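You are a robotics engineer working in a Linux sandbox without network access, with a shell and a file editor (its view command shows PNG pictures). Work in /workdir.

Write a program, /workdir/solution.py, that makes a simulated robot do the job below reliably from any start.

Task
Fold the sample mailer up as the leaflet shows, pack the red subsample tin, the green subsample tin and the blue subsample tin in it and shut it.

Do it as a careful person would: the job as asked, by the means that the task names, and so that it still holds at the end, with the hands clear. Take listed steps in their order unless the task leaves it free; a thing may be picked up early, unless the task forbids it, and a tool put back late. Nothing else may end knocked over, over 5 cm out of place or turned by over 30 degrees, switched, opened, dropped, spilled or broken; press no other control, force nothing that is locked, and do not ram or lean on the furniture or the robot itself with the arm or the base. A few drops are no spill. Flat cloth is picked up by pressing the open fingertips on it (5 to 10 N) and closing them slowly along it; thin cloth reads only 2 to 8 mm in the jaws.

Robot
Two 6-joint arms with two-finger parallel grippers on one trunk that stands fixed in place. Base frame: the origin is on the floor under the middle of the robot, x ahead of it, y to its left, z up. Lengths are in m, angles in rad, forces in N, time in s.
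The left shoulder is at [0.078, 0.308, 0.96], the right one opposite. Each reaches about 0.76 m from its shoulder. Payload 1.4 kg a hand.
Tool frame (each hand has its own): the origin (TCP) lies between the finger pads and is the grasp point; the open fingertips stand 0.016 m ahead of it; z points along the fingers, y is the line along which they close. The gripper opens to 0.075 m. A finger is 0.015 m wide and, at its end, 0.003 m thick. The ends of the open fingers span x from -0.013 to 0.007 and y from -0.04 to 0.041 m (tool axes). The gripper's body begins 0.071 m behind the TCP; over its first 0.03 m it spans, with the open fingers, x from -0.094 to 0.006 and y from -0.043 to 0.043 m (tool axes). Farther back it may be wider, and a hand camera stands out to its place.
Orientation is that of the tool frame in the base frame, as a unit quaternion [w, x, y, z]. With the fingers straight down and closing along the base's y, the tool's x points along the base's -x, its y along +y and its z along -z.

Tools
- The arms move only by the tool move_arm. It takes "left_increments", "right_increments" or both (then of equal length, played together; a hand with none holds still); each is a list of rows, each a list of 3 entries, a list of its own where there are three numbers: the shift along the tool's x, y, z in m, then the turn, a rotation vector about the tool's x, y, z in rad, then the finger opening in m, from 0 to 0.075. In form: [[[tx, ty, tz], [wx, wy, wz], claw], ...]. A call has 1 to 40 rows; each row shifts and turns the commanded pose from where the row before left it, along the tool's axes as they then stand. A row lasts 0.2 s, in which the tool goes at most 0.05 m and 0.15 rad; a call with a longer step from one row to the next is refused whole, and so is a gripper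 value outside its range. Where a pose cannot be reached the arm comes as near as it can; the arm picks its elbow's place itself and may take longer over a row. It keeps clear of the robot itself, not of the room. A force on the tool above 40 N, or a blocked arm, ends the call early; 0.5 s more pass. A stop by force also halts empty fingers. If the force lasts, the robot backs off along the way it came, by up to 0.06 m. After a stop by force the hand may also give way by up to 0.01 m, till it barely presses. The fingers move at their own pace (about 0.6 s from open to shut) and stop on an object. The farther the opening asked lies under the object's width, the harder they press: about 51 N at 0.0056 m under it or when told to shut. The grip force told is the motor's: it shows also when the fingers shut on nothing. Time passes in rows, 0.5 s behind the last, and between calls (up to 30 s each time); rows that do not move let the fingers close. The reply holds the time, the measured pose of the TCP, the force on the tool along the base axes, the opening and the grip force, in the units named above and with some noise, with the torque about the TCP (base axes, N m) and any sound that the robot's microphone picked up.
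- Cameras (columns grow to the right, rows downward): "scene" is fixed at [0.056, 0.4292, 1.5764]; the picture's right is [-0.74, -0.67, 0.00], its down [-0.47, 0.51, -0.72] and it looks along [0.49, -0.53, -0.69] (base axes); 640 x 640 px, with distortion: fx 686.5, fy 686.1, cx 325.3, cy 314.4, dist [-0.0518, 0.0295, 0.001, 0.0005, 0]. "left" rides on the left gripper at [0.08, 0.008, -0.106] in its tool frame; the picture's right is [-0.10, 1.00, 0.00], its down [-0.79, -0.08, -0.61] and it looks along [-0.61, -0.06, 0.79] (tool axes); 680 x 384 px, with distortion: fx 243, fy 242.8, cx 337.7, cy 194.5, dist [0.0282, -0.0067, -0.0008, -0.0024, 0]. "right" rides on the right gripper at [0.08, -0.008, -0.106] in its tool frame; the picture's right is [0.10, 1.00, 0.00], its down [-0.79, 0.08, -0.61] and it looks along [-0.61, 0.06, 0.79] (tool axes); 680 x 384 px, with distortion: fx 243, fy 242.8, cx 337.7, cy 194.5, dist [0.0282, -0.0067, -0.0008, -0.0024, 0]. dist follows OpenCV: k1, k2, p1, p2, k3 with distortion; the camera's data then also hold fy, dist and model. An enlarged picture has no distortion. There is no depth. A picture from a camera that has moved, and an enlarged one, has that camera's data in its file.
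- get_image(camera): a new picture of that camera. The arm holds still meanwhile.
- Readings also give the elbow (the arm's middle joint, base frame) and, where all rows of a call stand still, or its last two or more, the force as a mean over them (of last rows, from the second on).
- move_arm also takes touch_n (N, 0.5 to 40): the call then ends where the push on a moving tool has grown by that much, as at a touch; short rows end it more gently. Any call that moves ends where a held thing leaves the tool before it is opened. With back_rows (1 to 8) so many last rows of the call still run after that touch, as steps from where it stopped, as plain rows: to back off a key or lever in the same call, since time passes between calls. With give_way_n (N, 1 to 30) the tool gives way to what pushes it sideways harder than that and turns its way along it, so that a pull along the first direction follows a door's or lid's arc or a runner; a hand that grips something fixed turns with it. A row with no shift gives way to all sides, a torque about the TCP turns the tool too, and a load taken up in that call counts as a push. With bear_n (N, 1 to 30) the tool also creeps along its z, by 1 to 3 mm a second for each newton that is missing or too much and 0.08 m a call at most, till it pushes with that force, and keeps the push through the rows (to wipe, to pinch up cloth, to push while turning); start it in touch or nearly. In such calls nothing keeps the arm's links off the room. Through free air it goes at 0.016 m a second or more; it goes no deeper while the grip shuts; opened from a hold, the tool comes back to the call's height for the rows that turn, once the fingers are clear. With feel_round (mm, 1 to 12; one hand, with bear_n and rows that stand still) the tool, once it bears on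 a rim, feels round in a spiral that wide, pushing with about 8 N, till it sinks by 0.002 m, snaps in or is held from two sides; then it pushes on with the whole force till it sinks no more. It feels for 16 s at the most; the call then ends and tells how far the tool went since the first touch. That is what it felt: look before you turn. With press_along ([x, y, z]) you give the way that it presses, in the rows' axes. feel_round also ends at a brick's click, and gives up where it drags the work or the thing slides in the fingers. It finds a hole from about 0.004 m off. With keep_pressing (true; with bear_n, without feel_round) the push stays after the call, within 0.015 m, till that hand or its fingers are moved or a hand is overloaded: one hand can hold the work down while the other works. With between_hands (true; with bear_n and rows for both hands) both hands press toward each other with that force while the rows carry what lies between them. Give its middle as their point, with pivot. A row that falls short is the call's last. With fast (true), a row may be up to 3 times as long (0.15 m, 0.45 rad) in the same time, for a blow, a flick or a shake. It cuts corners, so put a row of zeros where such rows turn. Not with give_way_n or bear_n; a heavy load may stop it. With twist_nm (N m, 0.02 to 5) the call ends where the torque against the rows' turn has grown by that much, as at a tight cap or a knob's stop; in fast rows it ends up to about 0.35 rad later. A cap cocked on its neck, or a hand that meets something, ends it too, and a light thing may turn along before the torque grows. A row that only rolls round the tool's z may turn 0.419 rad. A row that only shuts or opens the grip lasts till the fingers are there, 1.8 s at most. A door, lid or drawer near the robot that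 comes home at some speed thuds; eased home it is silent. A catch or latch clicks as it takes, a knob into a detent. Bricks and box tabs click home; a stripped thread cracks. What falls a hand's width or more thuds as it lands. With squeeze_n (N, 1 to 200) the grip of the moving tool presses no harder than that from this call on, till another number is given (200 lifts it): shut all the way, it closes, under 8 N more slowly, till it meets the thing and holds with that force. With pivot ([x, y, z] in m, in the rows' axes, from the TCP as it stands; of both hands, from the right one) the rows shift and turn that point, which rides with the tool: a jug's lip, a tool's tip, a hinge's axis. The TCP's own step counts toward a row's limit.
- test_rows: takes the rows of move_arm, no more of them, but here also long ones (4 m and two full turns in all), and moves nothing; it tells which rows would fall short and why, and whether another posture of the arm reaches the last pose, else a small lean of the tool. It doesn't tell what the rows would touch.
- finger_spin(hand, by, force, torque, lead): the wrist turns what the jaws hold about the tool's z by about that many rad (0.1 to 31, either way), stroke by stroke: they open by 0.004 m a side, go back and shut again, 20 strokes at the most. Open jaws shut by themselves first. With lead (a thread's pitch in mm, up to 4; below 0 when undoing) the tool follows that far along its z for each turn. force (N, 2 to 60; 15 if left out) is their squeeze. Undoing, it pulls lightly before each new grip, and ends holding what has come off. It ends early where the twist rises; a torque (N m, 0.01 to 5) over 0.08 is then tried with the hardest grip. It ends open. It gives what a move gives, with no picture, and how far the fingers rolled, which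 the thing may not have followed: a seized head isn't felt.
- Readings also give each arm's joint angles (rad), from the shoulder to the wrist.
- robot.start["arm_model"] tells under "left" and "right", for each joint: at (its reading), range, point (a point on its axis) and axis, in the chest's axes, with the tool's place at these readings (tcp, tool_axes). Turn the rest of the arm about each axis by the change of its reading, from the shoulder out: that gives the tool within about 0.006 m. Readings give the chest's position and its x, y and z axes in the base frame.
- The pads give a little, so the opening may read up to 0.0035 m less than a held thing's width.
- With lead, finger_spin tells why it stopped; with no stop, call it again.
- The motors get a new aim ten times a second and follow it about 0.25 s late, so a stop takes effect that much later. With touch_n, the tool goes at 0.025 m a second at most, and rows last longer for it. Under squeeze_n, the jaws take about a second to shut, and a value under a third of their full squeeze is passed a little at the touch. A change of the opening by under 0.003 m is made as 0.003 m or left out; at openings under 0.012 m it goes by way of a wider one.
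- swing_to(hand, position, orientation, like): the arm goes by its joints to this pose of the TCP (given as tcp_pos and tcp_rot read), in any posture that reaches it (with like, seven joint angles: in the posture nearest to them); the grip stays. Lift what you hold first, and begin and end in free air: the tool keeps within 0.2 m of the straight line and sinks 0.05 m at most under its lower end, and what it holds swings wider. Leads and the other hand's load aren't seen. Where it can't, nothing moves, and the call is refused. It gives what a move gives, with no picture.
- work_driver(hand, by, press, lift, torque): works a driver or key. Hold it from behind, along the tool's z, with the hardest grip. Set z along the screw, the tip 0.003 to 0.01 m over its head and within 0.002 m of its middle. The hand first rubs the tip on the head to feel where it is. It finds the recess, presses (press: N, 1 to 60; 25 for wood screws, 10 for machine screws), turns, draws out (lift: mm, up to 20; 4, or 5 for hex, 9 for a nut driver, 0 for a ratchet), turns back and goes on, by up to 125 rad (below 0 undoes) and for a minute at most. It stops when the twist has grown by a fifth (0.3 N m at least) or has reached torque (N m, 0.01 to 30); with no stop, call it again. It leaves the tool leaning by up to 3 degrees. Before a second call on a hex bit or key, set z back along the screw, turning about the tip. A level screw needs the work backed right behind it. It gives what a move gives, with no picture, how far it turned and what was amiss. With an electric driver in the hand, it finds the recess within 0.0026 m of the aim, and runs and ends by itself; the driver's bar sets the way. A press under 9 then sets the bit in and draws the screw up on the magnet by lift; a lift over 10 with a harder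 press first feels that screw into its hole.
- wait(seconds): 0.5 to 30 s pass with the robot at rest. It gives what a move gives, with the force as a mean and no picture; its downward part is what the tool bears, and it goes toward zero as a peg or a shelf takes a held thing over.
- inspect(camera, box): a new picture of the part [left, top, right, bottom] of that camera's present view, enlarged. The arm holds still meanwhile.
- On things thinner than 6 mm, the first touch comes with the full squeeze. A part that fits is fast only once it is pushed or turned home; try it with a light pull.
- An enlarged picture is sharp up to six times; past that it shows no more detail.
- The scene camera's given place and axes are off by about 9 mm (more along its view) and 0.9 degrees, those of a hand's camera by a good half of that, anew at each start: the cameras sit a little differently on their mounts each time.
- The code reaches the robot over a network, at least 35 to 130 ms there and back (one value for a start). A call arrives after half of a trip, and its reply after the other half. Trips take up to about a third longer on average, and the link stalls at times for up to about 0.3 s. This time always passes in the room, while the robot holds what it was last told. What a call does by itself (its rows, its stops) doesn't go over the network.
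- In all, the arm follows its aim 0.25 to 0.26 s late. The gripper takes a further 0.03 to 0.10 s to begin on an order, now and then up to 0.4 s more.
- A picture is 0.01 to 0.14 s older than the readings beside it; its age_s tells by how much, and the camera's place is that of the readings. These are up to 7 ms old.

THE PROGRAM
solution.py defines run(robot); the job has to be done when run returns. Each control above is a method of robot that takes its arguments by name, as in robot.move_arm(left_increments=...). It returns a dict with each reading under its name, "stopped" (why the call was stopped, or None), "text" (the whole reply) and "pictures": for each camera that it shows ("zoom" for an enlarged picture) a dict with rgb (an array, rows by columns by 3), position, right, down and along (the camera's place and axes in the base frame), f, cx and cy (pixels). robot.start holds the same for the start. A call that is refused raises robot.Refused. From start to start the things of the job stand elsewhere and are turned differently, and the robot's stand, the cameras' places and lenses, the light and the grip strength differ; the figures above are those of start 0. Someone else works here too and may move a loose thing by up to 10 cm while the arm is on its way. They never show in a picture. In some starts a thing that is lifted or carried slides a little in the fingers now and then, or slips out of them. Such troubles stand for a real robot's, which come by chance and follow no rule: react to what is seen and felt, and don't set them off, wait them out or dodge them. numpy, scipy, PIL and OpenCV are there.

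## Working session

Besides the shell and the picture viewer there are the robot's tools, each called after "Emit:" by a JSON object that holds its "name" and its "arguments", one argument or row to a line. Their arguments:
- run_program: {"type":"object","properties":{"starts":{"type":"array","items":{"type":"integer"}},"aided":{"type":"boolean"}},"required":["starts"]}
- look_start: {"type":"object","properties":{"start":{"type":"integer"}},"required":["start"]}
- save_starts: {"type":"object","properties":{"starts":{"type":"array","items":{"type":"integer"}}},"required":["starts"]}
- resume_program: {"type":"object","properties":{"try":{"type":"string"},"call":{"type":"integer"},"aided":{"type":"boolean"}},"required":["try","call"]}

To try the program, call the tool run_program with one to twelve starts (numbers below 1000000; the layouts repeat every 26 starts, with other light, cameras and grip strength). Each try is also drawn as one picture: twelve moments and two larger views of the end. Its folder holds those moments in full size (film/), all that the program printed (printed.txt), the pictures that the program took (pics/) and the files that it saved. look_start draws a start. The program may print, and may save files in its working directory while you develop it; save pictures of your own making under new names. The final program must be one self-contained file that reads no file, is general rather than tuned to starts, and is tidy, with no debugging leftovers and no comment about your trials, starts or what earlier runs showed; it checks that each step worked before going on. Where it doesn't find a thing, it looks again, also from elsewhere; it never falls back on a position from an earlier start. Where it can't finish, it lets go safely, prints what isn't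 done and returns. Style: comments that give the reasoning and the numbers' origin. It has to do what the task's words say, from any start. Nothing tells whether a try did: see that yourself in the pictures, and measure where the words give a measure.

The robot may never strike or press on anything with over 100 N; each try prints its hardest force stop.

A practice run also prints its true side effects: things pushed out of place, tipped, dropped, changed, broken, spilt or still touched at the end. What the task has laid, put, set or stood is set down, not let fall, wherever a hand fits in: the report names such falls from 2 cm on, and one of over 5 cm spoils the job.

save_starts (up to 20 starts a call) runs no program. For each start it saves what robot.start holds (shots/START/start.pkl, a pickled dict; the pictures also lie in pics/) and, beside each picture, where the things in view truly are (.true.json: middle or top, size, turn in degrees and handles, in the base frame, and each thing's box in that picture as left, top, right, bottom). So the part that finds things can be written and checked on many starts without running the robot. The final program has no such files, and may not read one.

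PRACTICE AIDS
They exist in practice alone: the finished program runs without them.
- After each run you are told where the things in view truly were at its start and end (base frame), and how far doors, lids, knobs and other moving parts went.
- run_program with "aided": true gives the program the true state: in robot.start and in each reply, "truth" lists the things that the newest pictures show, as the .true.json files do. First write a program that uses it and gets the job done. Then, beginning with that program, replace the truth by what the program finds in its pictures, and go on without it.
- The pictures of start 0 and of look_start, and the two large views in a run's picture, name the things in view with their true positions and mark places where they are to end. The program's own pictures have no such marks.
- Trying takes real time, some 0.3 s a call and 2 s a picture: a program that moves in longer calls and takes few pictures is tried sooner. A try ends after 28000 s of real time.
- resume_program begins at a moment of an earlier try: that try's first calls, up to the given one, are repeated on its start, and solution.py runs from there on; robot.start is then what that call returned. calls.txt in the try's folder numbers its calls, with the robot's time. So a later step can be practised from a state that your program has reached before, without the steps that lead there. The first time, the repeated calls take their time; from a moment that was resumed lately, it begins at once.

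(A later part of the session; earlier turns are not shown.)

Emit:
{"name": "run_program", "arguments": {
  "starts": [138,140,141,142,143,144,147,148,149,150,153,155],
  "aided": true
}}

```text
start 138: the program ran to its end; ended at 1453 s after 804 calls; force stops 0; side effects: none; picture: runs/148_start138/film.png
truly, at the start (base frame, m): sample mailer middle [0.482, -0.108, 0.741], turned -122.0 degrees; subsample tin middle [0.461, 0.19, 0.749], turned -142.0 degrees; sample mailer inside top [0.485, -0.11, 0.743], turned -122.0 degrees; subsample tin middle [0.533, 0.153, 0.749], turned 112.0 degrees; subsample tin middle [0.44, -0.338, 0.749], turned 103.0 degrees; sample mailer right inner wall middle [0.383, -0.266, 0.741], turned to -0.0 degrees (shut 90.0, open 0.0); sample mailer right wall top middle [0.399, -0.24, 0.741], turned to -0.0 degrees (shut 90.0, open 0.0); sample mailer right outer wall middle [0.417, -0.212, 0.741], turned to -0.0 degrees (shut 90.0, open 0.0); sample mailer right front ear middle [0.355, -0.162, 0.741], turned to -0.0 degrees (shut 90.0, open 0.0); sample mailer right back ear middle [0.489, -0.246, 0.741], turned to 0.0 degrees (shut 90.0, open 0.0); sample mailer right lid wing middle [0.562, -0.281, 0.741], turned to 0.0 degrees (shut 90.0, open 0.0); sample mailer left front ear middle [0.474, 0.029, 0.741], turned to -0.0 degrees (shut 90.0, open 0.0); sample mailer front wall middle [0.414, -0.066, 0.741], turned to 0.0 degrees (shut 90.0, open 0.0); sample mailer back wall middle [0.55, -0.151, 0.741], turned to -0.0 degrees (shut 90.0, open 0.0); sample mailer lid middle [0.617, -0.193, 0.741], turned to -0.0 degrees (shut 90.0, open 0.0); sample mailer left outer wall middle [0.547, -0.005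, 0.741], turned to -0.0 degrees (shut 90.0, open 0.0)
truly, at the end (base frame, m): sample mailer middle [0.427, -0.034, 0.741], turned -95.0 degrees; subsample tin middle [0.428, -0.036, 0.752], turned 139.0 degrees; sample mailer inside top [0.431, -0.034, 0.743], turned -95.0 degrees; subsample tin middle [0.427, 0.015, 0.752], turned 41.0 degrees; subsample tin middle [0.418, -0.085, 0.752], turned -173.0 degrees; sample mailer right wall top middle [0.42, -0.124, 0.799], turned to 93.8 degrees (shut 90.0, open 0.0); sample mailer left wall top middle [0.435, 0.056, 0.799], turned to 93.8 degrees (shut 90.0, open 0.0); sample mailer right front ear middle [0.391, -0.121, 0.769], turned to 89.4 degrees (shut 90.0, open 0.0); sample mailer right outer wall middle [0.42, -0.127, 0.771], turned to 89.5 degrees (shut 90.0, open 0.0); sample mailer right inner wall middle [0.42, -0.12, 0.771], turned to 85.4 degrees (shut 90.0, open 0.0); sample mailer right lid wing middle [0.422, -0.113, 0.776], turned to 96.7 degrees (shut 90.0, open 0.0); sample mailer left front ear middle [0.405, 0.058, 0.769], turned to 89.4 degrees (shut 90.0, open 0.0); sample mailer left outer wall middle [0.435, 0.059, 0.771], turned to 89.5 degrees (shut 90.0, open 0.0); sample mailer left inner wall middle [0.434, 0.052, 0.771], turned to 85.5 degrees (shut 90.0, open 0.0); sample mailer left lid wing middle [0.435, 0.046, 0.776], turned to 95.2 degrees (shut 90.0, open 0.0); sample mailer lid middle [0.428, -0.034, 0.797], turned to 91.5 degrees (shut 90.0, open 0.0)
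truly, parts that move: sample mailer right inner wall turns from 90 (shut) to 0 (open) degrees: -0 at the start, -0 to 110.8 on the way, 85.4 at the end; sample mailer right wall top turns from 90 (shut) to 0 (open) degrees: -0 at the start, -0.7 to 98.4 on the way, 93.8 at the end; sample mailer right outer wall turns from 90 (shut) to 0 (open) degrees: -0 at the start, -0.2 to 90.5 on the way, 89.5 at the end; sample mailer right front ear turns from 90 (shut) to 0 (open) degrees: -0 at the start, -0 to 143.4 on the way, 89.4 at the end; sample mailer right back ear turns from 90 (shut) to 0 (open) degrees: 0 at the start, -72 to 141.7 on the way, 89.5 at the end; sample mailer right lid wing turns from 90 (shut) to 0 (open) degrees: 0 at the start, -21.1 to 163.7 on the way, 96.7 at the end; sample mailer left front ear turns from 90 (shut) to 0 (open) degrees: -0 at the start, -0 to 132.8 on the way, 89.4 at the end; sample mailer front wall turns from 90 (shut) to 0 (open) degrees: 0 at the start, 0 to 105.9 on the way, 89.2 at the end

start 140: the program ran to its end; ended at 1445 s after 834 calls; force stops 0; side effects: none; picture: runs/148_start140/film.png
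truly, at the start (base frame, m): sample mailer middle [0.46, -0.147, 0.741], turned -7.0 degrees; subsample tin middle [0.387, 0.285, 0.749], turned 127.0 degrees; sample mailer inside top [0.461, -0.143, 0.743], turned -7.0 degrees; subsample tin middle [0.677, 0.117, 0.749], turned -16.0 degrees; subsample tin middle [0.585, -0.324, 0.749], turned 100.0 degrees; sample mailer left lid wing middle [0.378, 0.024, 0.741], turned to 0.0 degrees (shut 90.0, open 0.0); sample mailer tuck flap middle [0.49, 0.086, 0.741], turned to -0.0 degrees (shut 90.0, open 0.0); sample mailer left back ear middle [0.359, -0.055, 0.741], turned to 0.0 degrees (shut 90.0, open 0.0); sample mailer left inner wall middle [0.276, -0.124, 0.741], turned to -0.0 degrees (shut 90.0, open 0.0); sample mailer left front ear middle [0.339, -0.211, 0.741], turned to -0.0 degrees (shut 90.0, open 0.0); sample mailer left wall top middle [0.307, -0.128, 0.741], turned to -0.0 degrees (shut 90.0, open 0.0); sample mailer left outer wall middle [0.339, -0.132, 0.741], turned to -0.0 degrees (shut 90.0, open 0.0); sample mailer lid middle [0.481, 0.011, 0.741], turned to -0.0 degrees (shut 90.0, open 0.0); sample mailer back wall middle [0.471, -0.067, 0.741], turned to -0.0 degrees (shut 90.0, open 0.0); sample mailer front wall middle [0.45, -0.227, 0.741], turned to 0.0 degrees (shut 90.0, open 0.0); sample mailer right lid wing middle [0.583, -0.002, 0.741], turned to 0.0 degrees (shut 90.0, open 0.0)
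truly, at the end (base frame, m): sample mailer middle [0.417, -0.037, 0.741], turned -97.0 degrees; subsample tin middle [0.418, -0.036, 0.752], turned 33.0 degrees; sample mailer inside top [0.421, -0.037, 0.743], turned -97.0 degrees; subsample tin middle [0.42, 0.014, 0.752], turned -93.0 degrees; subsample tin middle [0.407, -0.089, 0.752], turned -179.0 degrees; sample mailer right wall top middle [0.406, -0.126, 0.799], turned to 93.3 degrees (shut 90.0, open 0.0); sample mailer left wall top middle [0.427, 0.053, 0.799], turned to 93.8 degrees (shut 90.0, open 0.0); sample mailer right outer wall middle [0.406, -0.13, 0.771], turned to 89.5 degrees (shut 90.0, open 0.0); sample mailer right front ear middle [0.377, -0.123, 0.769], turned to 89.4 degrees (shut 90.0, open 0.0); sample mailer left front ear middle [0.398, 0.056, 0.769], turned to 89.4 degrees (shut 90.0, open 0.0); sample mailer right inner wall middle [0.407, -0.123, 0.771], turned to 86.0 degrees (shut 90.0, open 0.0); sample mailer right lid wing middle [0.409, -0.117, 0.776], turned to 94.9 degrees (shut 90.0, open 0.0); sample mailer left outer wall middle [0.427, 0.056, 0.771], turned to 89.5 degrees (shut 90.0, open 0.0); sample mailer left inner wall middle [0.427, 0.049, 0.771], turned to 85.5 degrees (shut 90.0, open 0.0); sample mailer left lid wing middle [0.427, 0.042, 0.776], turned to 96.1 degrees (shut 90.0, open 0.0); sample mailer lid middle [0.417, -0.037, 0.797], turned to 91.5 degrees (shut 90.0, open 0.0)
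truly, parts that move: sample mailer left lid wing turns from 90 (shut) to 0 (open) degrees: 0 at the start, -0.1 to 163.1 on the way, 96.1 at the end; sample mailer tuck flap turns from 90 (shut) to 0 (open) degrees: -0 at the start, -0 to 119.4 on the way, 88.1 at the end; sample mailer left back ear turns from 90 (shut) to 0 (open) degrees: 0 at the start, -60.9 to 131.9 on the way, 89.5 at the end; sample mailer left inner wall turns from 90 (shut) to 0 (open) degrees: -0 at the start, -0 to 105.7 on the way, 85.5 at the end; sample mailer left front ear turns from 90 (shut) to 0 (open) degrees: -0 at the start, -0 to 134.8 on the way, 89.4 at the end; sample mailer left wall top turns from 90 (shut) to 0 (open) degrees: -0 at the start, -0.6 to 98.5 on the way, 93.8 at the end; sample mailer left outer wall turns from 90 (shut) to 0 (open) degrees: -0 at the start, -0.2 to 90.5 on the way, 89.5 at the end; sample mailer lid turns from 90 (shut) to 0 (open) degrees: -0 at the start, -49 to 91.5 on the way, 91.5 at the end

start 141: the program ran to its end; ended at 1320 s after 761 calls; force stops 1, the hardest at 40 N; side effects: none; picture: runs/148_start141/film.png
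truly, at the start (base frame, m): sample mailer middle [0.445, -0.053, 0.741], turned -103.0 degrees; subsample tin middle [0.421, 0.299, 0.749], turned 26.0 degrees; sample mailer inside top [0.448, -0.054, 0.743], turned -103.0 degrees; subsample tin middle [0.592, 0.284, 0.749], turned -141.0 degrees; subsample tin middle [0.525, -0.369, 0.749], turned 44.0 degrees; sample mailer right front ear middle [0.341, -0.144, 0.741], turned to -0.0 degrees (shut 90.0, open 0.0); sample mailer front wall middle [0.367, -0.035, 0.741], turned to 0.0 degrees (shut 90.0, open 0.0); sample mailer left front ear middle [0.394, 0.074, 0.741], turned to -0.0 degrees (shut 90.0, open 0.0); sample mailer right outer wall middle [0.416, -0.172, 0.741], turned to -0.0 degrees (shut 90.0, open 0.0); sample mailer right wall top middle [0.408, -0.204, 0.741], turned to -0.0 degrees (shut 90.0, open 0.0); sample mailer right inner wall middle [0.401, -0.234, 0.741], turned to -0.0 degrees (shut 90.0, open 0.0); sample mailer left outer wall middle [0.473, 0.066, 0.741], turned to -0.0 degrees (shut 90.0, open 0.0); sample mailer left wall top middle [0.481, 0.097, 0.741], turned to -0.0 degrees (shut 90.0, open 0.0); sample mailer left inner wall middle [0.488, 0.128, 0.741], turned to -0.0 degrees (shut 90.0, open 0.0); sample mailer right back ear middle [0.495, -0.181, 0.741], turned to 0.0 degrees (shut 90.0, open 0.0); sample mailer back wall middle [0.523, -0.072, 0.741], turned to -0.0 degrees (shut 90.0, open 0.0)
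truly, at the end (base frame, m): sample mailer middle [0.421, -0.03, 0.741], turned -95.0 degrees; subsample tin middle [0.422, -0.029, 0.752], turned -68.0 degrees; sample mailer inside top [0.425, -0.031, 0.743], turned -95.0 degrees; subsample tin middle [0.425, 0.023, 0.752], turned 126.0 degrees; subsample tin middle [0.415, -0.08, 0.752], turned 135.0 degrees; sample mailer right wall top middle [0.413, -0.12, 0.799], turned to 93.5 degrees (shut 90.0, open 0.0); sample mailer left wall top middle [0.43, 0.06, 0.799], turned to 93.5 degrees (shut 90.0, open 0.0); sample mailer right front ear middle [0.384, -0.117, 0.769], turned to 89.4 degrees (shut 90.0, open 0.0); sample mailer right outer wall middle [0.413, -0.123, 0.771], turned to 89.5 degrees (shut 90.0, open 0.0); sample mailer left front ear middle [0.4, 0.062, 0.769], turned to 89.4 degrees (shut 90.0, open 0.0); sample mailer right inner wall middle [0.414, -0.116, 0.771], turned to 85.8 degrees (shut 90.0, open 0.0); sample mailer right lid wing middle [0.415, -0.11, 0.776], turned to 94.5 degrees (shut 90.0, open 0.0); sample mailer left outer wall middle [0.43, 0.063, 0.771], turned to 89.5 degrees (shut 90.0, open 0.0); sample mailer left inner wall middle [0.429, 0.056, 0.771], turned to 85.8 degrees (shut 90.0, open 0.0); sample mailer left lid wing middle [0.43, 0.05, 0.776], turned to 92.7 degrees (shut 90.0, open 0.0); sample mailer lid middle [0.422, -0.03, 0.797], turned to 91.5 degrees (shut 90.0, open 0.0)
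truly, parts that move: sample mailer right front ear turns from 90 (shut) to 0 (open) degrees: -0 at the start, -0 to 137.7 on the way, 89.4 at the end; sample mailer front wall turns from 90 (shut) to 0 (open) degrees: 0 at the start, 0 to 102.2 on the way, 89.3 at the end; sample mailer left front ear turns from 90 (shut) to 0 (open) degrees: -0 at the start, -0 to 134.9 on the way, 89.4 at the end; sample mailer right outer wall turns from 90 (shut) to 0 (open) degrees: -0 at the start, -0.1 to 90.5 on the way, 89.5 at the end; sample mailer right wall top turns from 90 (shut) to 0 (open) degrees: -0 at the start, -1 to 94.9 on the way, 93.5 at the end; sample mailer right inner wall turns from 90 (shut) to 0 (open) degrees: -0 at the start, -0 to 111.3 on the way, 85.8 at the end; sample mailer left outer wall turns from 90 (shut) to 0 (open) degrees: -0 at the start, -0.1 to 90.5 on the way, 89.5 at the end; sample mailer left wall top turns from 90 (shut) to 0 (open) degrees: -0 at the start, -0.8 to 95 on the way, 93.5 at the end

start 142: the program ran to its end; ended at 1370 s after 766 calls; force stops 0; side effects: none; picture: runs/148_start142/film.png
truly, at the start (base frame, m): sample mailer middle [0.393, -0.122, 0.741], turned -122.0 degrees; subsample tin middle [0.372, 0.135, 0.749], turned -176.0 degrees; sample mailer inside top [0.396, -0.124, 0.743], turned -122.0 degrees; subsample tin middle [0.575, 0.235, 0.749], turned 168.0 degrees; subsample tin middle [0.297, -0.367, 0.749], turned -157.0 degrees; sample mailer left front ear middle [0.385, 0.015, 0.741], turned to -0.0 degrees (shut 90.0, open 0.0); sample mailer right outer wall middle [0.328, -0.226, 0.741], turned to -0.0 degrees (shut 90.0, open 0.0); sample mailer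 right wall top middle [0.311, -0.254, 0.741], turned to -0.0 degrees (shut 90.0, open 0.0); sample mailer right inner wall middle [0.295, -0.281, 0.741], turned to -0.0 degrees (shut 90.0, open 0.0); sample mailer left wall top middle [0.474, 0.01, 0.741], turned to -0.0 degrees (shut 90.0, open 0.0); sample mailer right front ear middle [0.266, -0.176, 0.741], turned to -0.0 degrees (shut 90.0, open 0.0); sample mailer left outer wall middle [0.457, -0.018, 0.741], turned to -0.0 degrees (shut 90.0, open 0.0); sample mailer left inner wall middle [0.491, 0.036, 0.741], turned to -0.0 degrees (shut 90.0, open 0.0); sample mailer front wall middle [0.325, -0.08, 0.741], turned to 0.0 degrees (shut 90.0, open 0.0); sample mailer right back ear middle [0.401, -0.259, 0.741], turned to 0.0 degrees (shut 90.0, open 0.0); sample mailer back wall middle [0.461, -0.165, 0.741], turned to -0.0 degrees (shut 90.0, open 0.0)
truly, at the end (base frame, m): sample mailer middle [0.421, -0.031, 0.741], turned -97.0 degrees; subsample tin middle [0.418, -0.032, 0.752], turned 115.0 degrees; sample mailer inside top [0.425, -0.032, 0.743], turned -97.0 degrees; subsample tin middle [0.425, 0.014, 0.752], turned 80.0 degrees; subsample tin middle [0.413, -0.08, 0.752], turned -59.0 degrees; sample mailer right wall top middle [0.411, -0.121, 0.799], turned to 93.5 degrees (shut 90.0, open 0.0); sample mailer left wall top middle [0.431, 0.058, 0.799], turned to 93.6 degrees (shut 90.0, open 0.0); sample mailer right outer wall middle [0.411, -0.124, 0.771], turned to 89.5 degrees (shut 90.0, open 0.0); sample mailer right front ear middle [0.382, -0.118, 0.769], turned to 89.4 degrees (shut 90.0, open 0.0); sample mailer left front ear middle [0.402, 0.061, 0.769], turned to 89.4 degrees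 (shut 90.0, open 0.0); sample mailer right inner wall middle [0.411, -0.117, 0.771], turned to 85.8 degrees (shut 90.0, open 0.0); sample mailer right lid wing middle [0.413, -0.112, 0.776], turned to 93.9 degrees (shut 90.0, open 0.0); sample mailer left outer wall middle [0.432, 0.062, 0.771], turned to 89.5 degrees (shut 90.0, open 0.0); sample mailer left inner wall middle [0.431, 0.054, 0.771], turned to 85.7 degrees (shut 90.0, open 0.0); sample mailer left lid wing middle [0.431, 0.048, 0.776], turned to 95.4 degrees (shut 90.0, open 0.0); sample mailer lid middle [0.422, -0.031, 0.797], turned to 91.5 degrees (shut 90.0, open 0.0)
truly, parts that move: sample mailer left front ear turns from 90 (shut) to 0 (open) degrees: -0 at the start, -0 to 143.6 on the way, 89.4 at the end; sample mailer right outer wall turns from 90 (shut) to 0 (open) degrees: -0 at the start, -0.1 to 90.4 on the way, 89.5 at the end; sample mailer right wall top turns from 90 (shut) to 0 (open) degrees: -0 at the start, -0.9 to 94.8 on the way, 93.5 at the end; sample mailer right inner wall turns from 90 (shut) to 0 (open) degrees: -0 at the start, -0 to 111.4 on the way, 85.8 at the end; sample mailer left wall top turns from 90 (shut) to 0 (open) degrees: -0 at the start, -0.6 to 97.9 on the way, 93.6 at the end; sample mailer right front ear turns from 90 (shut) to 0 (open) degrees: -0 at the start, -0 to 142.8 on the way, 89.4 at the end; sample mailer left outer wall turns from 90 (shut) to 0 (open) degrees: -0 at the start, -0.2 to 90.5 on the way, 89.5 at the end; sample mailer left inner wall turns from 90 (shut) to 0 (open) degrees: -0 at the start, -0 to 111.4 on the way, 85.7 at the end

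start 143: the program ran to its end; ended at 1576 s after 909 calls; force stops 0; side effects: none; picture: runs/148_start143/film.png
truly, at the start (base frame, m): sample mailer middle [0.375, -0.171, 0.741], turned -136.0 degrees; subsample tin middle [0.294, 0.106, 0.749], turned -40.0 degrees; sample mailer inside top [0.378, -0.174, 0.743], turned -136.0 degrees; subsample tin middle [0.541, 0.161, 0.749], turned 125.0 degrees; subsample tin middle [0.544, -0.459, 0.749], turned 126.0 degrees; sample mailer right back ear middle [0.348, -0.306, 0.741], turned to 0.0 degrees (shut 90.0, open 0.0); sample mailer right outer wall middle [0.286, -0.255, 0.741], turned to -0.0 degrees (shut 90.0, open 0.0); sample mailer right wall top middle [0.263, -0.278, 0.741], turned to -0.0 degrees (shut 90.0, open 0.0); sample mailer left front ear middle [0.402, -0.036, 0.741], turned to -0.0 degrees (shut 90.0, open 0.0); sample mailer right inner wall middle [0.24, -0.299, 0.741], turned to -0.0 degrees (shut 90.0, open 0.0); sample mailer right lid wing middle [0.411, -0.357, 0.741], turned to 0.0 degrees (shut 90.0, open 0.0); sample mailer front wall middle [0.32, -0.113, 0.741], turned to 0.0 degrees (shut 90.0, open 0.0); sample mailer back wall middle [0.431, -0.229, 0.741], turned to -0.0 degrees (shut 90.0, open 0.0); sample mailer right front ear middle [0.239, -0.191, 0.741], turned to -0.0 degrees (shut 90.0, open 0.0); sample mailer lid middle [0.485, -0.286, 0.741], turned to -0.0 degrees (shut 90.0, open 0.0); sample mailer left outer wall middle [0.464, -0.086, 0.741], turned to -0.0 degrees (shut 90.0, open 0.0)
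truly, at the end (base frame, m): sample mailer middle [0.412, -0.025, 0.741], turned -96.0 degrees; subsample tin middle [0.412, -0.026, 0.752], turned -95.0 degrees; sample mailer inside top [0.416, -0.025, 0.743], turned -96.0 degrees; subsample tin middle [0.416, 0.022, 0.752], turned 47.0 degrees; subsample tin middle [0.404, -0.075, 0.752], turned -134.0 degrees; sample mailer right wall top middle [0.403, -0.115, 0.799], turned to 94.1 degrees (shut 90.0, open 0.0); sample mailer left wall top middle [0.421, 0.065, 0.799], turned to 94.0 degrees (shut 90.0, open 0.0); sample mailer left front ear middle [0.392, 0.068, 0.769], turned to 89.4 degrees (shut 90.0, open 0.0); sample mailer right outer wall middle [0.402, -0.118, 0.771], turned to 89.5 degrees (shut 90.0, open 0.0); sample mailer right front ear middle [0.374, -0.111, 0.769], turned to 89.4 degrees (shut 90.0, open 0.0); sample mailer left outer wall middle [0.422, 0.068, 0.771], turned to 89.5 degrees (shut 90.0, open 0.0); sample mailer right inner wall middle [0.403, -0.111, 0.771], turned to 85.2 degrees (shut 90.0, open 0.0); sample mailer right lid wing middle [0.405, -0.105, 0.776], turned to 93.9 degrees (shut 90.0, open 0.0); sample mailer left inner wall middle [0.421, 0.061, 0.771], turned to 85.2 degrees (shut 90.0, open 0.0); sample mailer left lid wing middle [0.421, 0.055, 0.776], turned to 94.5 degrees (shut 90.0, open 0.0); sample mailer lid middle [0.412, -0.025, 0.797], turned to 91.5 degrees (shut 90.0, open 0.0)
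truly, parts that move: sample mailer right back ear turns from 90 (shut) to 0 (open) degrees: 0 at the start, -73 to 137.8 on the way, 89.5 at the end; sample mailer right outer wall turns from 90 (shut) to 0 (open) degrees: -0 at the start, -0.1 to 90.4 on the way, 89.5 at the end; sample mailer right wall top turns from 90 (shut) to 0 (open) degrees: -0 at the start, -0.8 to 95 on the way, 94.1 at the end; sample mailer left front ear turns from 90 (shut) to 0 (open) degrees: -0 at the start, -0.1 to 139.2 on the way, 89.4 at the end; sample mailer right inner wall turns from 90 (shut) to 0 (open) degrees: -0 at the start, -0 to 110.9 on the way, 85.2 at the end; sample mailer right lid wing turns from 90 (shut) to 0 (open) degrees: 0 at the start, -22.9 to 160.1 on the way, 93.9 at the end; sample mailer front wall turns from 90 (shut) to 0 (open) degrees: 0 at the start, 0 to 104.2 on the way, 89.3 at the end; sample mailer back wall turns from 90 (shut) to 0 (open) degrees: -0 at the start, -0 to 161 on the way, 91.2 at the end

start 144: the program ran to its end; ended at 1450 s after 800 calls; force stops 0; side effects: none; picture: runs/148_start144/film.png
truly, at the start (base frame, m): sample mailer middle [0.415, -0.036, 0.741], turned -94.0 degrees; subsample tin middle [0.647, 0.247, 0.749], turned -32.0 degrees; sample mailer inside top [0.419, -0.036, 0.743], turned -94.0 degrees; subsample tin middle [0.669, 0.095, 0.749], turned 157.0 degrees; subsample tin middle [0.541, -0.316, 0.749], turned -140.0 degrees; sample mailer left front ear middle [0.344, 0.081, 0.741], turned to -0.0 degrees (shut 90.0, open 0.0); sample mailer right front ear middle [0.329, -0.143, 0.741], turned to -0.0 degrees (shut 90.0, open 0.0); sample mailer front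 wall middle [0.335, -0.031, 0.741], turned to -0.0 degrees (shut 90.0, open 0.0); sample mailer left outer wall middle [0.423, 0.086, 0.741], turned to -0.0 degrees (shut 90.0, open 0.0); sample mailer left wall top middle [0.426, 0.118, 0.741], turned to -0.0 degrees (shut 90.0, open 0.0); sample mailer left inner wall middle [0.428, 0.15, 0.741], turned to -0.0 degrees (shut 90.0, open 0.0); sample mailer right outer wall middle [0.407, -0.158, 0.741], turned to -0.0 degrees (shut 90.0, open 0.0); sample mailer right wall top middle [0.405, -0.191, 0.741], turned to -0.0 degrees (shut 90.0, open 0.0); sample mailer right inner wall middle [0.403, -0.222, 0.741], turned to -0.0 degrees (shut 90.0, open 0.0); sample mailer left back ear middle [0.502, 0.071, 0.741], turned to 0.0 degrees (shut 90.0, open 0.0); sample mailer right back ear middle [0.486, -0.154, 0.741], turned to 0.0 degrees (shut 90.0, open 0.0)
truly, at the end (base frame, m): sample mailer middle [0.41, -0.019, 0.741], turned -95.0 degrees; subsample tin middle [0.415, -0.019, 0.752], turned -119.0 degrees; sample mailer inside top [0.414, -0.02, 0.743], turned -95.0 degrees; subsample tin middle [0.416, 0.027, 0.752], turned 75.0 degrees; subsample tin middle [0.403, -0.068, 0.752], turned -56.0 degrees; sample mailer left wall top middle [0.419, 0.071, 0.799], turned to 93.6 degrees (shut 90.0, open 0.0); sample mailer left front ear middle [0.389, 0.073, 0.769], turned to 89.4 degrees (shut 90.0, open 0.0); sample mailer right wall top middle [0.402, -0.109, 0.799], turned to 93.3 degrees (shut 90.0, open 0.0); sample mailer left outer wall middle [0.419, 0.074, 0.771], turned to 89.5 degrees (shut 90.0, open 0.0); sample mailer left inner wall middle [0.418, 0.067, 0.771], turned to 85.7 degrees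 (shut 90.0, open 0.0); sample mailer left lid wing middle [0.419, 0.061, 0.776], turned to 94.0 degrees (shut 90.0, open 0.0); sample mailer right outer wall middle [0.401, -0.112, 0.771], turned to 89.5 degrees (shut 90.0, open 0.0); sample mailer right front ear middle [0.373, -0.106, 0.769], turned to 89.4 degrees (shut 90.0, open 0.0); sample mailer right inner wall middle [0.402, -0.105, 0.771], turned to 85.9 degrees (shut 90.0, open 0.0); sample mailer right lid wing middle [0.404, -0.099, 0.776], turned to 94.1 degrees (shut 90.0, open 0.0); sample mailer lid middle [0.411, -0.019, 0.797], turned to 91.5 degrees (shut 90.0, open 0.0)
truly, parts that move: sample mailer left front ear turns from 90 (shut) to 0 (open) degrees: -0 at the start, -0 to 136.6 on the way, 89.4 at the end; sample mailer right front ear turns from 90 (shut) to 0 (open) degrees: -0 at the start, -0 to 144 on the way, 89.4 at the end; sample mailer front wall turns from 90 (shut) to 0 (open) degrees: -0 at the start, -0 to 106.2 on the way, 89.3 at the end; sample mailer left outer wall turns from 90 (shut) to 0 (open) degrees: -0 at the start, -0.2 to 90.5 on the way, 89.5 at the end; sample mailer left wall top turns from 90 (shut) to 0 (open) degrees: -0 at the start, -0.5 to 94.9 on the way, 93.6 at the end; sample mailer left inner wall turns from 90 (shut) to 0 (open) degrees: -0 at the start, -0 to 111 on the way, 85.7 at the end; sample mailer right outer wall turns from 90 (shut) to 0 (open) degrees: -0 at the start, -0.1 to 90.5 on the way, 89.5 at the end; sample mailer right wall top turns from 90 (shut) to 0 (open) degrees: -0 at the start, -0.9 to 99.1 on the way, 93.3 at the end

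start 147: the program ran to its end; ended at 1484 s after 870 calls; force stops 0; side effects: none; picture: runs/148_start147/film.png
truly, at the start (base frame, m): sample mailer middle [0.465, 0.022, 0.741], turned -93.0 degrees; subsample tin middle [0.772, 0.128, 0.749], turned -102.0 degrees; sample mailer inside top [0.469, 0.022, 0.743], turned -93.0 degrees; subsample tin middle [0.71, 0.21, 0.749], turned 112.0 degrees; subsample tin middle [0.485, -0.235, 0.749], turned -46.0 degrees; sample mailer left front ear middle [0.391, 0.138, 0.741], turned to -0.0 degrees (shut 90.0, open 0.0); sample mailer left inner wall middle [0.473, 0.209, 0.741], turned to -0.0 degrees (shut 90.0, open 0.0); sample mailer left wall top middle [0.472, 0.177, 0.741], turned to -0.0 degrees (shut 90.0, open 0.0); sample mailer left outer wall middle [0.471, 0.145, 0.741], turned to -0.0 degrees (shut 90.0, open 0.0); sample mailer front wall middle [0.385, 0.026, 0.741], turned to -0.0 degrees (shut 90.0, open 0.0); sample mailer left back ear middle [0.549, 0.131, 0.741], turned to 0.0 degrees (shut 90.0, open 0.0); sample mailer right front ear middle [0.381, -0.086, 0.741], turned to -0.0 degrees (shut 90.0, open 0.0); sample mailer right outer wall middle [0.459, -0.1, 0.741], turned to -0.0 degrees (shut 90.0, open 0.0); sample mailer right wall top middle [0.458, -0.132, 0.741], turned to -0.0 degrees (shut 90.0, open 0.0); sample mailer right inner wall middle [0.456, -0.164, 0.741], turned to 0.0 degrees (shut 90.0, open 0.0); sample mailer back wall middle [0.546, 0.019, 0.741], turned to -0.0 degrees (shut 90.0, open 0.0)
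truly, at the end (base frame, m): sample mailer middle [0.434, -0.026, 0.741], turned -86.0 degrees; subsample tin middle [0.432, -0.029, 0.752], turned -171.0 degrees; sample mailer inside top [0.438, -0.025, 0.743], turned -86.0 degrees; subsample tin middle [0.433, 0.019, 0.752], turned 86.0 degrees; subsample tin middle [0.436, -0.077, 0.752], turned 38.0 degrees; sample mailer left wall top middle [0.429, 0.064, 0.799], turned to 93.5 degrees (shut 90.0, open 0.0); sample mailer right wall top middle [0.44, -0.116, 0.799], turned to 93.6 degrees (shut 90.0, open 0.0); sample mailer left front ear middle [0.399, 0.063, 0.769], turned to 89.4 degrees (shut 90.0, open 0.0); sample mailer left outer wall middle [0.428, 0.068, 0.771], turned to 89.5 degrees (shut 90.0, open 0.0); sample mailer left inner wall middle [0.429, 0.061, 0.771], turned to 85.8 degrees (shut 90.0, open 0.0); sample mailer left lid wing middle [0.43, 0.055, 0.776], turned to 93.6 degrees (shut 90.0, open 0.0); sample mailer right front ear middle [0.411, -0.117, 0.769], turned to 89.4 degrees (shut 90.0, open 0.0); sample mailer right outer wall middle [0.44, -0.119, 0.771], turned to 89.5 degrees (shut 90.0, open 0.0); sample mailer right inner wall middle [0.44, -0.112, 0.771], turned to 85.7 degrees (shut 90.0, open 0.0); sample mailer right lid wing middle [0.44, -0.105, 0.776], turned to 96.6 degrees (shut 90.0, open 0.0); sample mailer right back ear middle [0.468, -0.114, 0.769], turned to 89.5 degrees (shut 90.0, open 0.0)
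truly, parts that move: sample mailer left front ear turns from 90 (shut) to 0 (open) degrees: -0 at the start, -0 to 135.9 on the way, 89.4 at the end; sample mailer left inner wall turns from 90 (shut) to 0 (open) degrees: -0 at the start, -0 to 111.4 on the way, 85.8 at the end; sample mailer left wall top turns from 90 (shut) to 0 (open) degrees: -0 at the start, -0.9 to 94.9 on the way, 93.5 at the end; sample mailer left outer wall turns from 90 (shut) to 0 (open) degrees: -0 at the start, -0.2 to 90.6 on the way, 89.5 at the end; sample mailer front wall turns from 90 (shut) to 0 (open) degrees: -0 at the start, -0 to 102.4 on the way, 89.3 at the end; sample mailer left back ear turns from 90 (shut) to 0 (open) degrees: 0 at the start, -73.6 to 129.9 on the way, 89.4 at the end; sample mailer right front ear turns from 90 (shut) to 0 (open) degrees: -0 at the start, -0 to 140.4 on the way, 89.4 at the end; sample mailer right outer wall turns from 90 (shut) to 0 (open) degrees: -0 at the start, -0.2 to 90.5 on the way, 89.5 at the end

start 148: the program ran to its end; ended at 1461 s after 867 calls; force stops 0; side effects: none; picture: runs/148_start148/film.png
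truly, at the start (base frame, m): sample mailer middle [0.488, -0.065, 0.741], turned 98.0 degrees; subsample tin middle [0.449, 0.197, 0.749], turned -142.0 degrees; sample mailer inside top [0.484, -0.066, 0.743], turned 98.0 degrees; subsample tin middle [0.431, 0.301, 0.749], turned -116.0 degrees; subsample tin middle [0.348, -0.286, 0.749], turned 64.0 degrees; sample mailer lid middle [0.33, -0.086, 0.741], turned to -0.0 degrees (shut 90.0, open 0.0); sample mailer tuck flap middle [0.255, -0.096, 0.741], turned to -0.0 degrees (shut 90.0, open 0.0); sample mailer left lid wing middle [0.343, -0.189, 0.741], turned to 0.0 degrees (shut 90.0, open 0.0); sample mailer back wall middle [0.408, -0.076, 0.741], turned to -0.0 degrees (shut 90.0, open 0.0); sample mailer right lid wing middle [0.316, 0.016, 0.741], turned to 0.0 degrees (shut 90.0, open 0.0); sample mailer left back ear middle [0.424, -0.187, 0.741], turned to 0.0 degrees (shut 90.0, open 0.0); sample mailer right back ear middle [0.394, 0.036, 0.741], turned to 0.0 degrees (shut 90.0, open 0.0); sample mailer right inner wall middle [0.463, 0.12, 0.741], turned to 0.0 degrees (shut 90.0, open 0.0); sample mailer right wall top middle [0.467, 0.088, 0.741], turned to -0.0 degrees (shut 90.0, open 0.0); sample mailer left outer wall middle [0.504, -0.186, 0.741], turned to -0.0 degrees (shut 90.0, open 0.0); sample mailer right outer wall middle [0.471, 0.056, 0.741], turned to -0.0 degrees (shut 90.0, open 0.0)
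truly, at the end (base frame, m): sample mailer middle [0.418, -0.034, 0.741], turned -94.0 degrees; subsample tin middle [0.415, -0.032, 0.752], turned -162.0 degrees; sample mailer inside top [0.422, -0.034, 0.743], turned -94.0 degrees; subsample tin middle [0.417, 0.021, 0.752], turned 152.0 degrees; subsample tin middle [0.413, -0.083, 0.752], turned 147.0 degrees; sample mailer right wall top middle [0.411, -0.124, 0.799], turned to 93.9 degrees (shut 90.0, open 0.0); sample mailer left wall top middle [0.424, 0.056, 0.799], turned to 93.9 degrees (shut 90.0, open 0.0); sample mailer right front ear middle [0.382, -0.122, 0.769], turned to 89.4 degrees (shut 90.0, open 0.0); sample mailer right outer wall middle [0.411, -0.127, 0.771], turned to 89.5 degrees (shut 90.0, open 0.0); sample mailer right inner wall middle [0.412, -0.12, 0.771], turned to 85.4 degrees (shut 90.0, open 0.0); sample mailer left front ear middle [0.395, 0.058, 0.769], turned to 89.4 degrees (shut 90.0, open 0.0); sample mailer right lid wing middle [0.413, -0.114, 0.776], turned to 95.9 degrees (shut 90.0, open 0.0); sample mailer left outer wall middle [0.425, 0.059, 0.771], turned to 89.5 degrees (shut 90.0, open 0.0); sample mailer left inner wall middle [0.424, 0.052, 0.771], turned to 85.3 degrees (shut 90.0, open 0.0); sample mailer left lid wing middle [0.425, 0.046, 0.776], turned to 95.9 degrees (shut 90.0, open 0.0); sample mailer lid middle [0.418, -0.034, 0.797], turned to 91.5 degrees (shut 90.0, open 0.0)
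truly, parts that move: sample mailer lid turns from 90 (shut) to 0 (open) degrees: -0 at the start, -48.5 to 91.5 on the way, 91.5 at the end; sample mailer tuck flap turns from 90 (shut) to 0 (open) degrees: -0 at the start, -0 to 118.6 on the way, 88 at the end; sample mailer left lid wing turns from 90 (shut) to 0 (open) degrees: 0 at the start, -0.1 to 164.1 on the way, 95.9 at the end; sample mailer back wall turns from 90 (shut) to 0 (open) degrees: -0 at the start, -0 to 161.3 on the way, 91.2 at the end; sample mailer right lid wing turns from 90 (shut) to 0 (open) degrees: 0 at the start, -23.1 to 162.9 on the way, 95.9 at the end; sample mailer left back ear turns from 90 (shut) to 0 (open) degrees: 0 at the start, -74 to 135.3 on the way, 89.5 at the end; sample mailer right back ear turns from 90 (shut) to 0 (open) degrees: 0 at the start, -74 to 134.6 on the way, 89.5 at the end; sample mailer right inner wall turns from 90 (shut) to 0 (open) degrees: 0 at the start, 0 to 113 on the way, 85.4 at the end

start 149: the program ran to its end; ended at 1458 s after 797 calls; force stops 0; side effects: none; picture: runs/148_start149/film.png
truly, at the start (base frame, m): sample mailer middle [0.465, -0.161, 0.741], turned 171.0 degrees; subsample tin middle [0.623, 0.161, 0.749], turned -120.0 degrees; sample mailer inside top [0.465, -0.165, 0.743], turned 171.0 degrees; subsample tin middle [0.399, 0.238, 0.749], turned 63.0 degrees; subsample tin middle [0.631, -0.433, 0.749], turned 163.0 degrees; sample mailer right back ear middle [0.342, -0.223, 0.741], turned to 0.0 degrees (shut 90.0, open 0.0); sample mailer right lid wing middle [0.339, -0.304, 0.741], turned to 0.0 degrees (shut 90.0, open 0.0); sample mailer right outer wall middle [0.344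, -0.143, 0.741], turned to -0.0 degrees (shut 90.0, open 0.0); sample mailer right wall top middle [0.312, -0.138, 0.741], turned to -0.0 degrees (shut 90.0, open 0.0); sample mailer right inner wall middle [0.281, -0.134, 0.741], turned to -0.0 degrees (shut 90.0, open 0.0); sample mailer back wall middle [0.453, -0.241, 0.741], turned to -0.0 degrees (shut 90.0, open 0.0); sample mailer lid middle [0.441, -0.319, 0.741], turned to -0.0 degrees (shut 90.0, open 0.0); sample mailer right front ear middle [0.366, -0.066, 0.741], turned to -0.0 degrees (shut 90.0, open 0.0); sample mailer tuck flap middle [0.43, -0.393, 0.741], turned to -0.0 degrees (shut 90.0, open 0.0); sample mailer front wall middle [0.477, -0.082, 0.741], turned to 0.0 degrees (shut 90.0, open 0.0); sample mailer left back ear middle [0.565, -0.256, 0.741], turned to 0.0 degrees (shut 90.0, open 0.0)
truly, at the end (base frame, m): sample mailer middle [0.406, -0.028, 0.741], turned -93.0 degrees; subsample tin middle [0.404, -0.032, 0.752], turned 165.0 degrees; sample mailer inside top [0.41, -0.028, 0.743], turned -93.0 degrees; subsample tin middle [0.407, 0.018, 0.752], turned -17.0 degrees; subsample tin middle [0.399, -0.076, 0.752], turned -97.0 degrees; sample mailer right wall top middle [0.402, -0.118, 0.799], turned to 93.4 degrees (shut 90.0, open 0.0); sample mailer left wall top middle [0.411, 0.062, 0.799], turned to 93.5 degrees (shut 90.0, open 0.0); sample mailer left front ear middle [0.382, 0.064, 0.769], turned to 89.4 degrees (shut 90.0, open 0.0); sample mailer right front ear middle [0.372, -0.116, 0.769], turned to 89.4 degrees (shut 90.0, open 0.0); sample mailer right outer wall middle [0.402, -0.121, 0.771], turned to 89.5 degrees (shut 90.0, open 0.0); sample mailer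 left outer wall middle [0.411, 0.066, 0.771], turned to 89.5 degrees (shut 90.0, open 0.0); sample mailer right inner wall middle [0.402, -0.114, 0.771], turned to 85.8 degrees (shut 90.0, open 0.0); sample mailer right lid wing middle [0.403, -0.108, 0.776], turned to 94.8 degrees (shut 90.0, open 0.0); sample mailer left inner wall middle [0.411, 0.058, 0.771], turned to 85.7 degrees (shut 90.0, open 0.0); sample mailer left lid wing middle [0.412, 0.052, 0.776], turned to 95.7 degrees (shut 90.0, open 0.0); sample mailer lid middle [0.407, -0.028, 0.797], turned to 91.5 degrees (shut 90.0, open 0.0)
truly, parts that move: sample mailer right back ear turns from 90 (shut) to 0 (open) degrees: 0 at the start, -73.2 to 132.5 on the way, 89.4 at the end; sample mailer right lid wing turns from 90 (shut) to 0 (open) degrees: 0 at the start, -22 to 161.2 on the way, 94.8 at the end; sample mailer right outer wall turns from 90 (shut) to 0 (open) degrees: -0 at the start, -0.1 to 90.5 on the way, 89.5 at the end; sample mailer right wall top turns from 90 (shut) to 0 (open) degrees: -0 at the start, -1 to 94.9 on the way, 93.4 at the end; sample mailer right inner wall turns from 90 (shut) to 0 (open) degrees: -0 at the start, -0 to 103.7 on the way, 85.8 at the end; sample mailer back wall turns from 90 (shut) to 0 (open) degrees: -0 at the start, -0.1 to 161 on the way, 91.2 at the end; sample mailer lid turns from 90 (shut) to 0 (open) degrees: -0 at the start, -47.7 to 91.5 on the way, 91.5 at the end; sample mailer right front ear turns from 90 (shut) to 0 (open) degrees: -0 at the start, -0.1 to 138.6 on the way, 89.4 at the end

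start 150: the program ran to its end; ended at 1494 s after 799 calls; force stops 0; side effects: none; picture: runs/148_start150/film.png
truly, at the start (base frame, m): sample mailer middle [0.485, -0.113, 0.741], turned 50.0 degrees; subsample tin middle [0.506, 0.1, 0.749], turned -42.0 degrees; sample mailer inside top [0.482, -0.11, 0.743], turned 50.0 degrees; subsample tin middle [0.412, 0.194, 0.749], turned 155.0 degrees; subsample tin middle [0.445, -0.557, 0.749], turned -172.0 degrees; sample mailer tuck flap middle [0.306, 0.038, 0.741], turned to -0.0 degrees (shut 90.0, open 0.0); sample mailer lid middle [0.363, -0.01, 0.741], turned to -0.0 degrees (shut 90.0, open 0.0); sample mailer left back ear middle [0.353, -0.148, 0.741], turned to 0.0 degrees (shut 90.0, open 0.0); sample mailer left lid wing middle [0.297, -0.089, 0.741], turned to 0.0 degrees (shut 90.0, open 0.0); sample mailer left wall top middle [0.386, -0.232, 0.741], turned to -0.0 degrees (shut 90.0, open 0.0); sample mailer left inner wall middle [0.366, -0.256, 0.741], turned to -0.0 degrees (shut 90.0, open 0.0); sample mailer right lid wing middle [0.43, 0.069, 0.741], turned to 0.0 degrees (shut 90.0, open 0.0); sample mailer left outer wall middle [0.407, -0.207, 0.741], turned to -0.0 degrees (shut 90.0, open 0.0); sample mailer back wall middle [0.424, -0.061, 0.741], turned to -0.0 degrees (shut 90.0, open 0.0); sample mailer left front ear middle [0.474, -0.25, 0.741], turned to -0.0 degrees (shut 90.0, open 0.0); sample mailer right back ear middle [0.497, 0.024, 0.741], turned to 0.0 degrees (shut 90.0, open 0.0)
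truly, at the end (base frame, m): sample mailer middle [0.409, -0.037, 0.741], turned -96.0 degrees; subsample tin middle [0.405, -0.04, 0.752], turned -110.0 degrees; sample mailer inside top [0.413, -0.037, 0.743], turned -96.0 degrees; subsample tin middle [0.412, 0.01, 0.752], turned 75.0 degrees; subsample tin middle [0.401, -0.086, 0.752], turned -56.0 degrees; sample mailer right wall top middle [0.399, -0.127, 0.799], turned to 92.8 degrees (shut 90.0, open 0.0); sample mailer left wall top middle [0.418, 0.053, 0.799], turned to 93.5 degrees (shut 90.0, open 0.0); sample mailer right front ear middle [0.37, -0.123, 0.769], turned to 89.4 degrees (shut 90.0, open 0.0); sample mailer right outer wall middle [0.399, -0.13, 0.771], turned to 89.5 degrees (shut 90.0, open 0.0); sample mailer right inner wall middle [0.4, -0.123, 0.771], turned to 86.5 degrees (shut 90.0, open 0.0); sample mailer right lid wing middle [0.402, -0.117, 0.776], turned to 93.7 degrees (shut 90.0, open 0.0); sample mailer left front ear middle [0.389, 0.056, 0.769], turned to 89.4 degrees (shut 90.0, open 0.0); sample mailer left outer wall middle [0.419, 0.056, 0.771], turned to 89.5 degrees (shut 90.0, open 0.0); sample mailer left inner wall middle [0.418, 0.049, 0.771], turned to 85.8 degrees (shut 90.0, open 0.0); sample mailer left lid wing middle [0.418, 0.043, 0.776], turned to 93.5 degrees (shut 90.0, open 0.0); sample mailer lid middle [0.409, -0.037, 0.797], turned to 91.5 degrees (shut 90.0, open 0.0)
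truly, parts that move: sample mailer tuck flap turns from 90 (shut) to 0 (open) degrees: -0 at the start, -0 to 123.2 on the way, 88.1 at the end; sample mailer lid turns from 90 (shut) to 0 (open) degrees: -0 at the start, -46.8 to 91.5 on the way, 91.5 at the end; sample mailer left back ear turns from 90 (shut) to 0 (open) degrees: 0 at the start, -73.9 to 135.2 on the way, 89.5 at the end; sample mailer left lid wing turns from 90 (shut) to 0 (open) degrees: 0 at the start, 0 to 159.4 on the way, 93.5 at the end; sample mailer left wall top turns from 90 (shut) to 0 (open) degrees: -0 at the start, -0.9 to 94.9 on the way, 93.5 at the end; sample mailer left inner wall turns from 90 (shut) to 0 (open) degrees: -0 at the start, -0 to 111.4 on the way, 85.8 at the end; sample mailer right lid wing turns from 90 (shut) to 0 (open) degrees: 0 at the start, -23.1 to 160.4 on the way, 93.7 at the end; sample mailer left outer wall turns from 90 (shut) to 0 (open) degrees: -0 at the start, -0.1 to 90.5 on the way, 89.5 at the end

start 153: the program ran to its end; ended at 1368 s after 756 calls; force stops 0; side effects: none; picture: runs/148_start153/film.png
truly, at the start (base frame, m): sample mailer middle [0.345, -0.116, 0.741], turned -89.0 degrees; subsample tin middle [0.502, 0.297, 0.749], turned 174.0 degrees; sample mailer inside top [0.349, -0.116, 0.743], turned -89.0 degrees; subsample tin middle [0.313, 0.217, 0.749], turned -131.0 degrees; subsample tin middle [0.467, -0.365, 0.749], turned -11.0 degrees; sample mailer right outer wall middle [0.348, -0.239, 0.741], turned to -0.0 degrees (shut 90.0, open 0.0); sample mailer left inner wall middle [0.341, 0.07, 0.741], turned to -0.0 degrees (shut 90.0, open 0.0); sample mailer right wall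 top middle [0.349, -0.271, 0.741], turned to -0.0 degrees (shut 90.0, open 0.0); sample mailer left wall top middle [0.342, 0.038, 0.741], turned to -0.0 degrees (shut 90.0, open 0.0); sample mailer right inner wall middle [0.35, -0.303, 0.741], turned to -0.0 degrees (shut 90.0, open 0.0); sample mailer right back ear middle [0.427, -0.227, 0.741], turned to 0.0 degrees (shut 90.0, open 0.0); sample mailer right front ear middle [0.269, -0.231, 0.741], turned to -0.0 degrees (shut 90.0, open 0.0); sample mailer left outer wall middle [0.343, 0.006, 0.741], turned to -0.0 degrees (shut 90.0, open 0.0); sample mailer left front ear middle [0.264, -0.006, 0.741], turned to -0.0 degrees (shut 90.0, open 0.0); sample mailer back wall middle [0.426, -0.115, 0.741], turned to -0.0 degrees (shut 90.0, open 0.0); sample mailer left back ear middle [0.422, -0.002, 0.741], turned to 0.0 degrees (shut 90.0, open 0.0)
truly, at the end (base frame, m): sample mailer middle [0.405, -0.028, 0.741], turned -96.0 degrees; subsample tin middle [0.404, -0.032, 0.752], turned 79.0 degrees; sample mailer inside top [0.409, -0.029, 0.743], turned -96.0 degrees; subsample tin middle [0.407, 0.02, 0.752], turned 165.0 degrees; subsample tin middle [0.396, -0.079, 0.752], turned 78.0 degrees; sample mailer right wall top middle [0.395, -0.118, 0.799], turned to 93.5 degrees (shut 90.0, open 0.0); sample mailer left wall top middle [0.414, 0.061, 0.799], turned to 93.6 degrees (shut 90.0, open 0.0); sample mailer left front ear middle [0.385, 0.064, 0.769], turned to 89.4 degrees (shut 90.0, open 0.0); sample mailer right front ear middle [0.366, -0.115, 0.769], turned to 89.4 degrees (shut 90.0, open 0.0); sample mailer right outer wall middle [0.395, -0.121, 0.771], turned to 89.5 degrees (shut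 90.0, open 0.0); sample mailer left outer wall middle [0.415, 0.065, 0.771], turned to 89.5 degrees (shut 90.0, open 0.0); sample mailer right inner wall middle [0.396, -0.114, 0.771], turned to 85.8 degrees (shut 90.0, open 0.0); sample mailer right lid wing middle [0.398, -0.108, 0.776], turned to 94.5 degrees (shut 90.0, open 0.0); sample mailer left inner wall middle [0.414, 0.058, 0.771], turned to 85.6 degrees (shut 90.0, open 0.0); sample mailer left lid wing middle [0.414, 0.051, 0.776], turned to 95.2 degrees (shut 90.0, open 0.0); sample mailer lid middle [0.405, -0.028, 0.797], turned to 91.5 degrees (shut 90.0, open 0.0)
truly, parts that move: sample mailer right outer wall turns from 90 (shut) to 0 (open) degrees: -0 at the start, -0.1 to 90.5 on the way, 89.5 at the end; sample mailer left inner wall turns from 90 (shut) to 0 (open) degrees: -0 at the start, -0 to 111.4 on the way, 85.6 at the end; sample mailer right wall top turns from 90 (shut) to 0 (open) degrees: -0 at the start, -1 to 98.1 on the way, 93.5 at the end; sample mailer left wall top turns from 90 (shut) to 0 (open) degrees: -0 at the start, -0.9 to 95.1 on the way, 93.6 at the end; sample mailer right inner wall turns from 90 (shut) to 0 (open) degrees: -0 at the start, -0 to 106.6 on the way, 85.8 at the end; sample mailer right back ear turns from 90 (shut) to 0 (open) degrees: 0 at the start, -73.2 to 135.3 on the way, 89.5 at the end; sample mailer right front ear turns from 90 (shut) to 0 (open) degrees: -0 at the start, -0 to 134.6 on the way, 89.4 at the end; sample mailer left outer wall turns from 90 (shut) to 0 (open) degrees: -0 at the start, -0.1 to 90.5 on the way, 89.5 at the end

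start 155: the program ran to its end; ended at 1303 s after 754 calls; force stops 0; side effects: none; picture: runs/148_start155/film.png
truly, at the start (base frame, m): sample mailer middle [0.453, -0.077, 0.741], turned -99.0 degrees; subsample tin middle [0.425, 0.196, 0.749], turned -178.0 degrees; sample mailer inside top [0.456, -0.078, 0.743], turned -99.0 degrees; subsample tin middle [0.508, 0.218, 0.749], turned -147.0 degrees; subsample tin middle [0.611, -0.343, 0.749], turned 21.0 degrees; sample mailer left front ear middle [0.392, 0.046, 0.741], turned to -0.0 degrees (shut 90.0, open 0.0); sample mailer left inner wall middle [0.481, 0.107, 0.741], turned to -0.0 degrees (shut 90.0, open 0.0); sample mailer left wall top middle [0.476, 0.076, 0.741], turned to -0.0 degrees (shut 90.0, open 0.0); sample mailer left outer wall middle [0.471, 0.044, 0.741], turned to -0.0 degrees (shut 90.0, open 0.0); sample mailer right front ear middle [0.357, -0.176, 0.741], turned to -0.0 degrees (shut 90.0, open 0.0); sample mailer front wall middle [0.373, -0.065, 0.741], turned to 0.0 degrees (shut 90.0, open 0.0); sample mailer right outer wall middle [0.434, -0.198, 0.741], turned to -0.0 degrees (shut 90.0, open 0.0); sample mailer right wall top middle [0.429, -0.23, 0.741], turned to -0.0 degrees (shut 90.0, open 0.0); sample mailer left back ear middle [0.548, 0.022, 0.741], turned to 0.0 degrees (shut 90.0, open 0.0); sample mailer right inner wall middle [0.424, -0.261, 0.741], turned to -0.0 degrees (shut 90.0, open 0.0); sample mailer right back ear middle [0.513, -0.2, 0.741], turned to 0.0 degrees (shut 90.0, open 0.0)
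truly, at the end (base frame, m): sample mailer middle [0.433, -0.03, 0.741], turned -96.0 degrees; subsample tin middle [0.433, -0.031, 0.752], turned 103.0 degrees; sample mailer inside top [0.437, -0.03, 0.743], turned -96.0 degrees; subsample tin middle [0.433, 0.018, 0.752], turned 131.0 degrees; subsample tin middle [0.423, -0.079, 0.752], turned 109.0 degrees; sample mailer right wall top middle [0.424, -0.12, 0.799], turned to 93.6 degrees (shut 90.0, open 0.0); sample mailer left wall top middle [0.442, 0.06, 0.799], turned to 93.6 degrees (shut 90.0, open 0.0); sample mailer right front ear middle [0.395, -0.117, 0.769], turned to 89.4 degrees (shut 90.0, open 0.0); sample mailer right outer wall middle [0.423, -0.123, 0.771], turned to 89.5 degrees (shut 90.0, open 0.0); sample mailer right inner wall middle [0.424, -0.116, 0.771], turned to 85.6 degrees (shut 90.0, open 0.0); sample mailer left front ear middle [0.412, 0.063, 0.769], turned to 89.4 degrees (shut 90.0, open 0.0); sample mailer right lid wing middle [0.426, -0.11, 0.776], turned to 95.0 degrees (shut 90.0, open 0.0); sample mailer left outer wall middle [0.442, 0.063, 0.771], turned to 89.5 degrees (shut 90.0, open 0.0); sample mailer left inner wall middle [0.441, 0.056, 0.771], turned to 85.7 degrees (shut 90.0, open 0.0); sample mailer left lid wing middle [0.442, 0.049, 0.776], turned to 95.7 degrees (shut 90.0, open 0.0); sample mailer lid middle [0.433, -0.03, 0.797], turned to 91.4 degrees (shut 90.0, open 0.0)
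truly, parts that move: sample mailer left front ear turns from 90 (shut) to 0 (open) degrees: -0 at the start, -0 to 133.5 on the way, 89.4 at the end; sample mailer left inner wall turns from 90 (shut) to 0 (open) degrees: -0 at the start, -0 to 113 on the way, 85.7 at the end; sample mailer left wall top turns from 90 (shut) to 0 (open) degrees: -0 at the start, -0.8 to 95 on the way, 93.6 at the end; sample mailer left outer wall turns from 90 (shut) to 0 (open) degrees: -0 at the start, -0.1 to 90.5 on the way, 89.5 at the end; sample mailer right front ear turns from 90 (shut) to 0 (open) degrees: -0 at the start, -0 to 139.3 on the way, 89.4 at the end; sample mailer front wall turns from 90 (shut) to 0 (open) degrees: 0 at the start, 0 to 105 on the way, 89.2 at the end; sample mailer right outer wall turns from 90 (shut) to 0 (open) degrees: -0 at the start, -0.1 to 90.4 on the way, 89.5 at the end; sample mailer right wall top turns from 90 (shut) to 0 (open) degrees: -0 at the start, -0.6 to 94.9 on the way, 93.6 at the end
```

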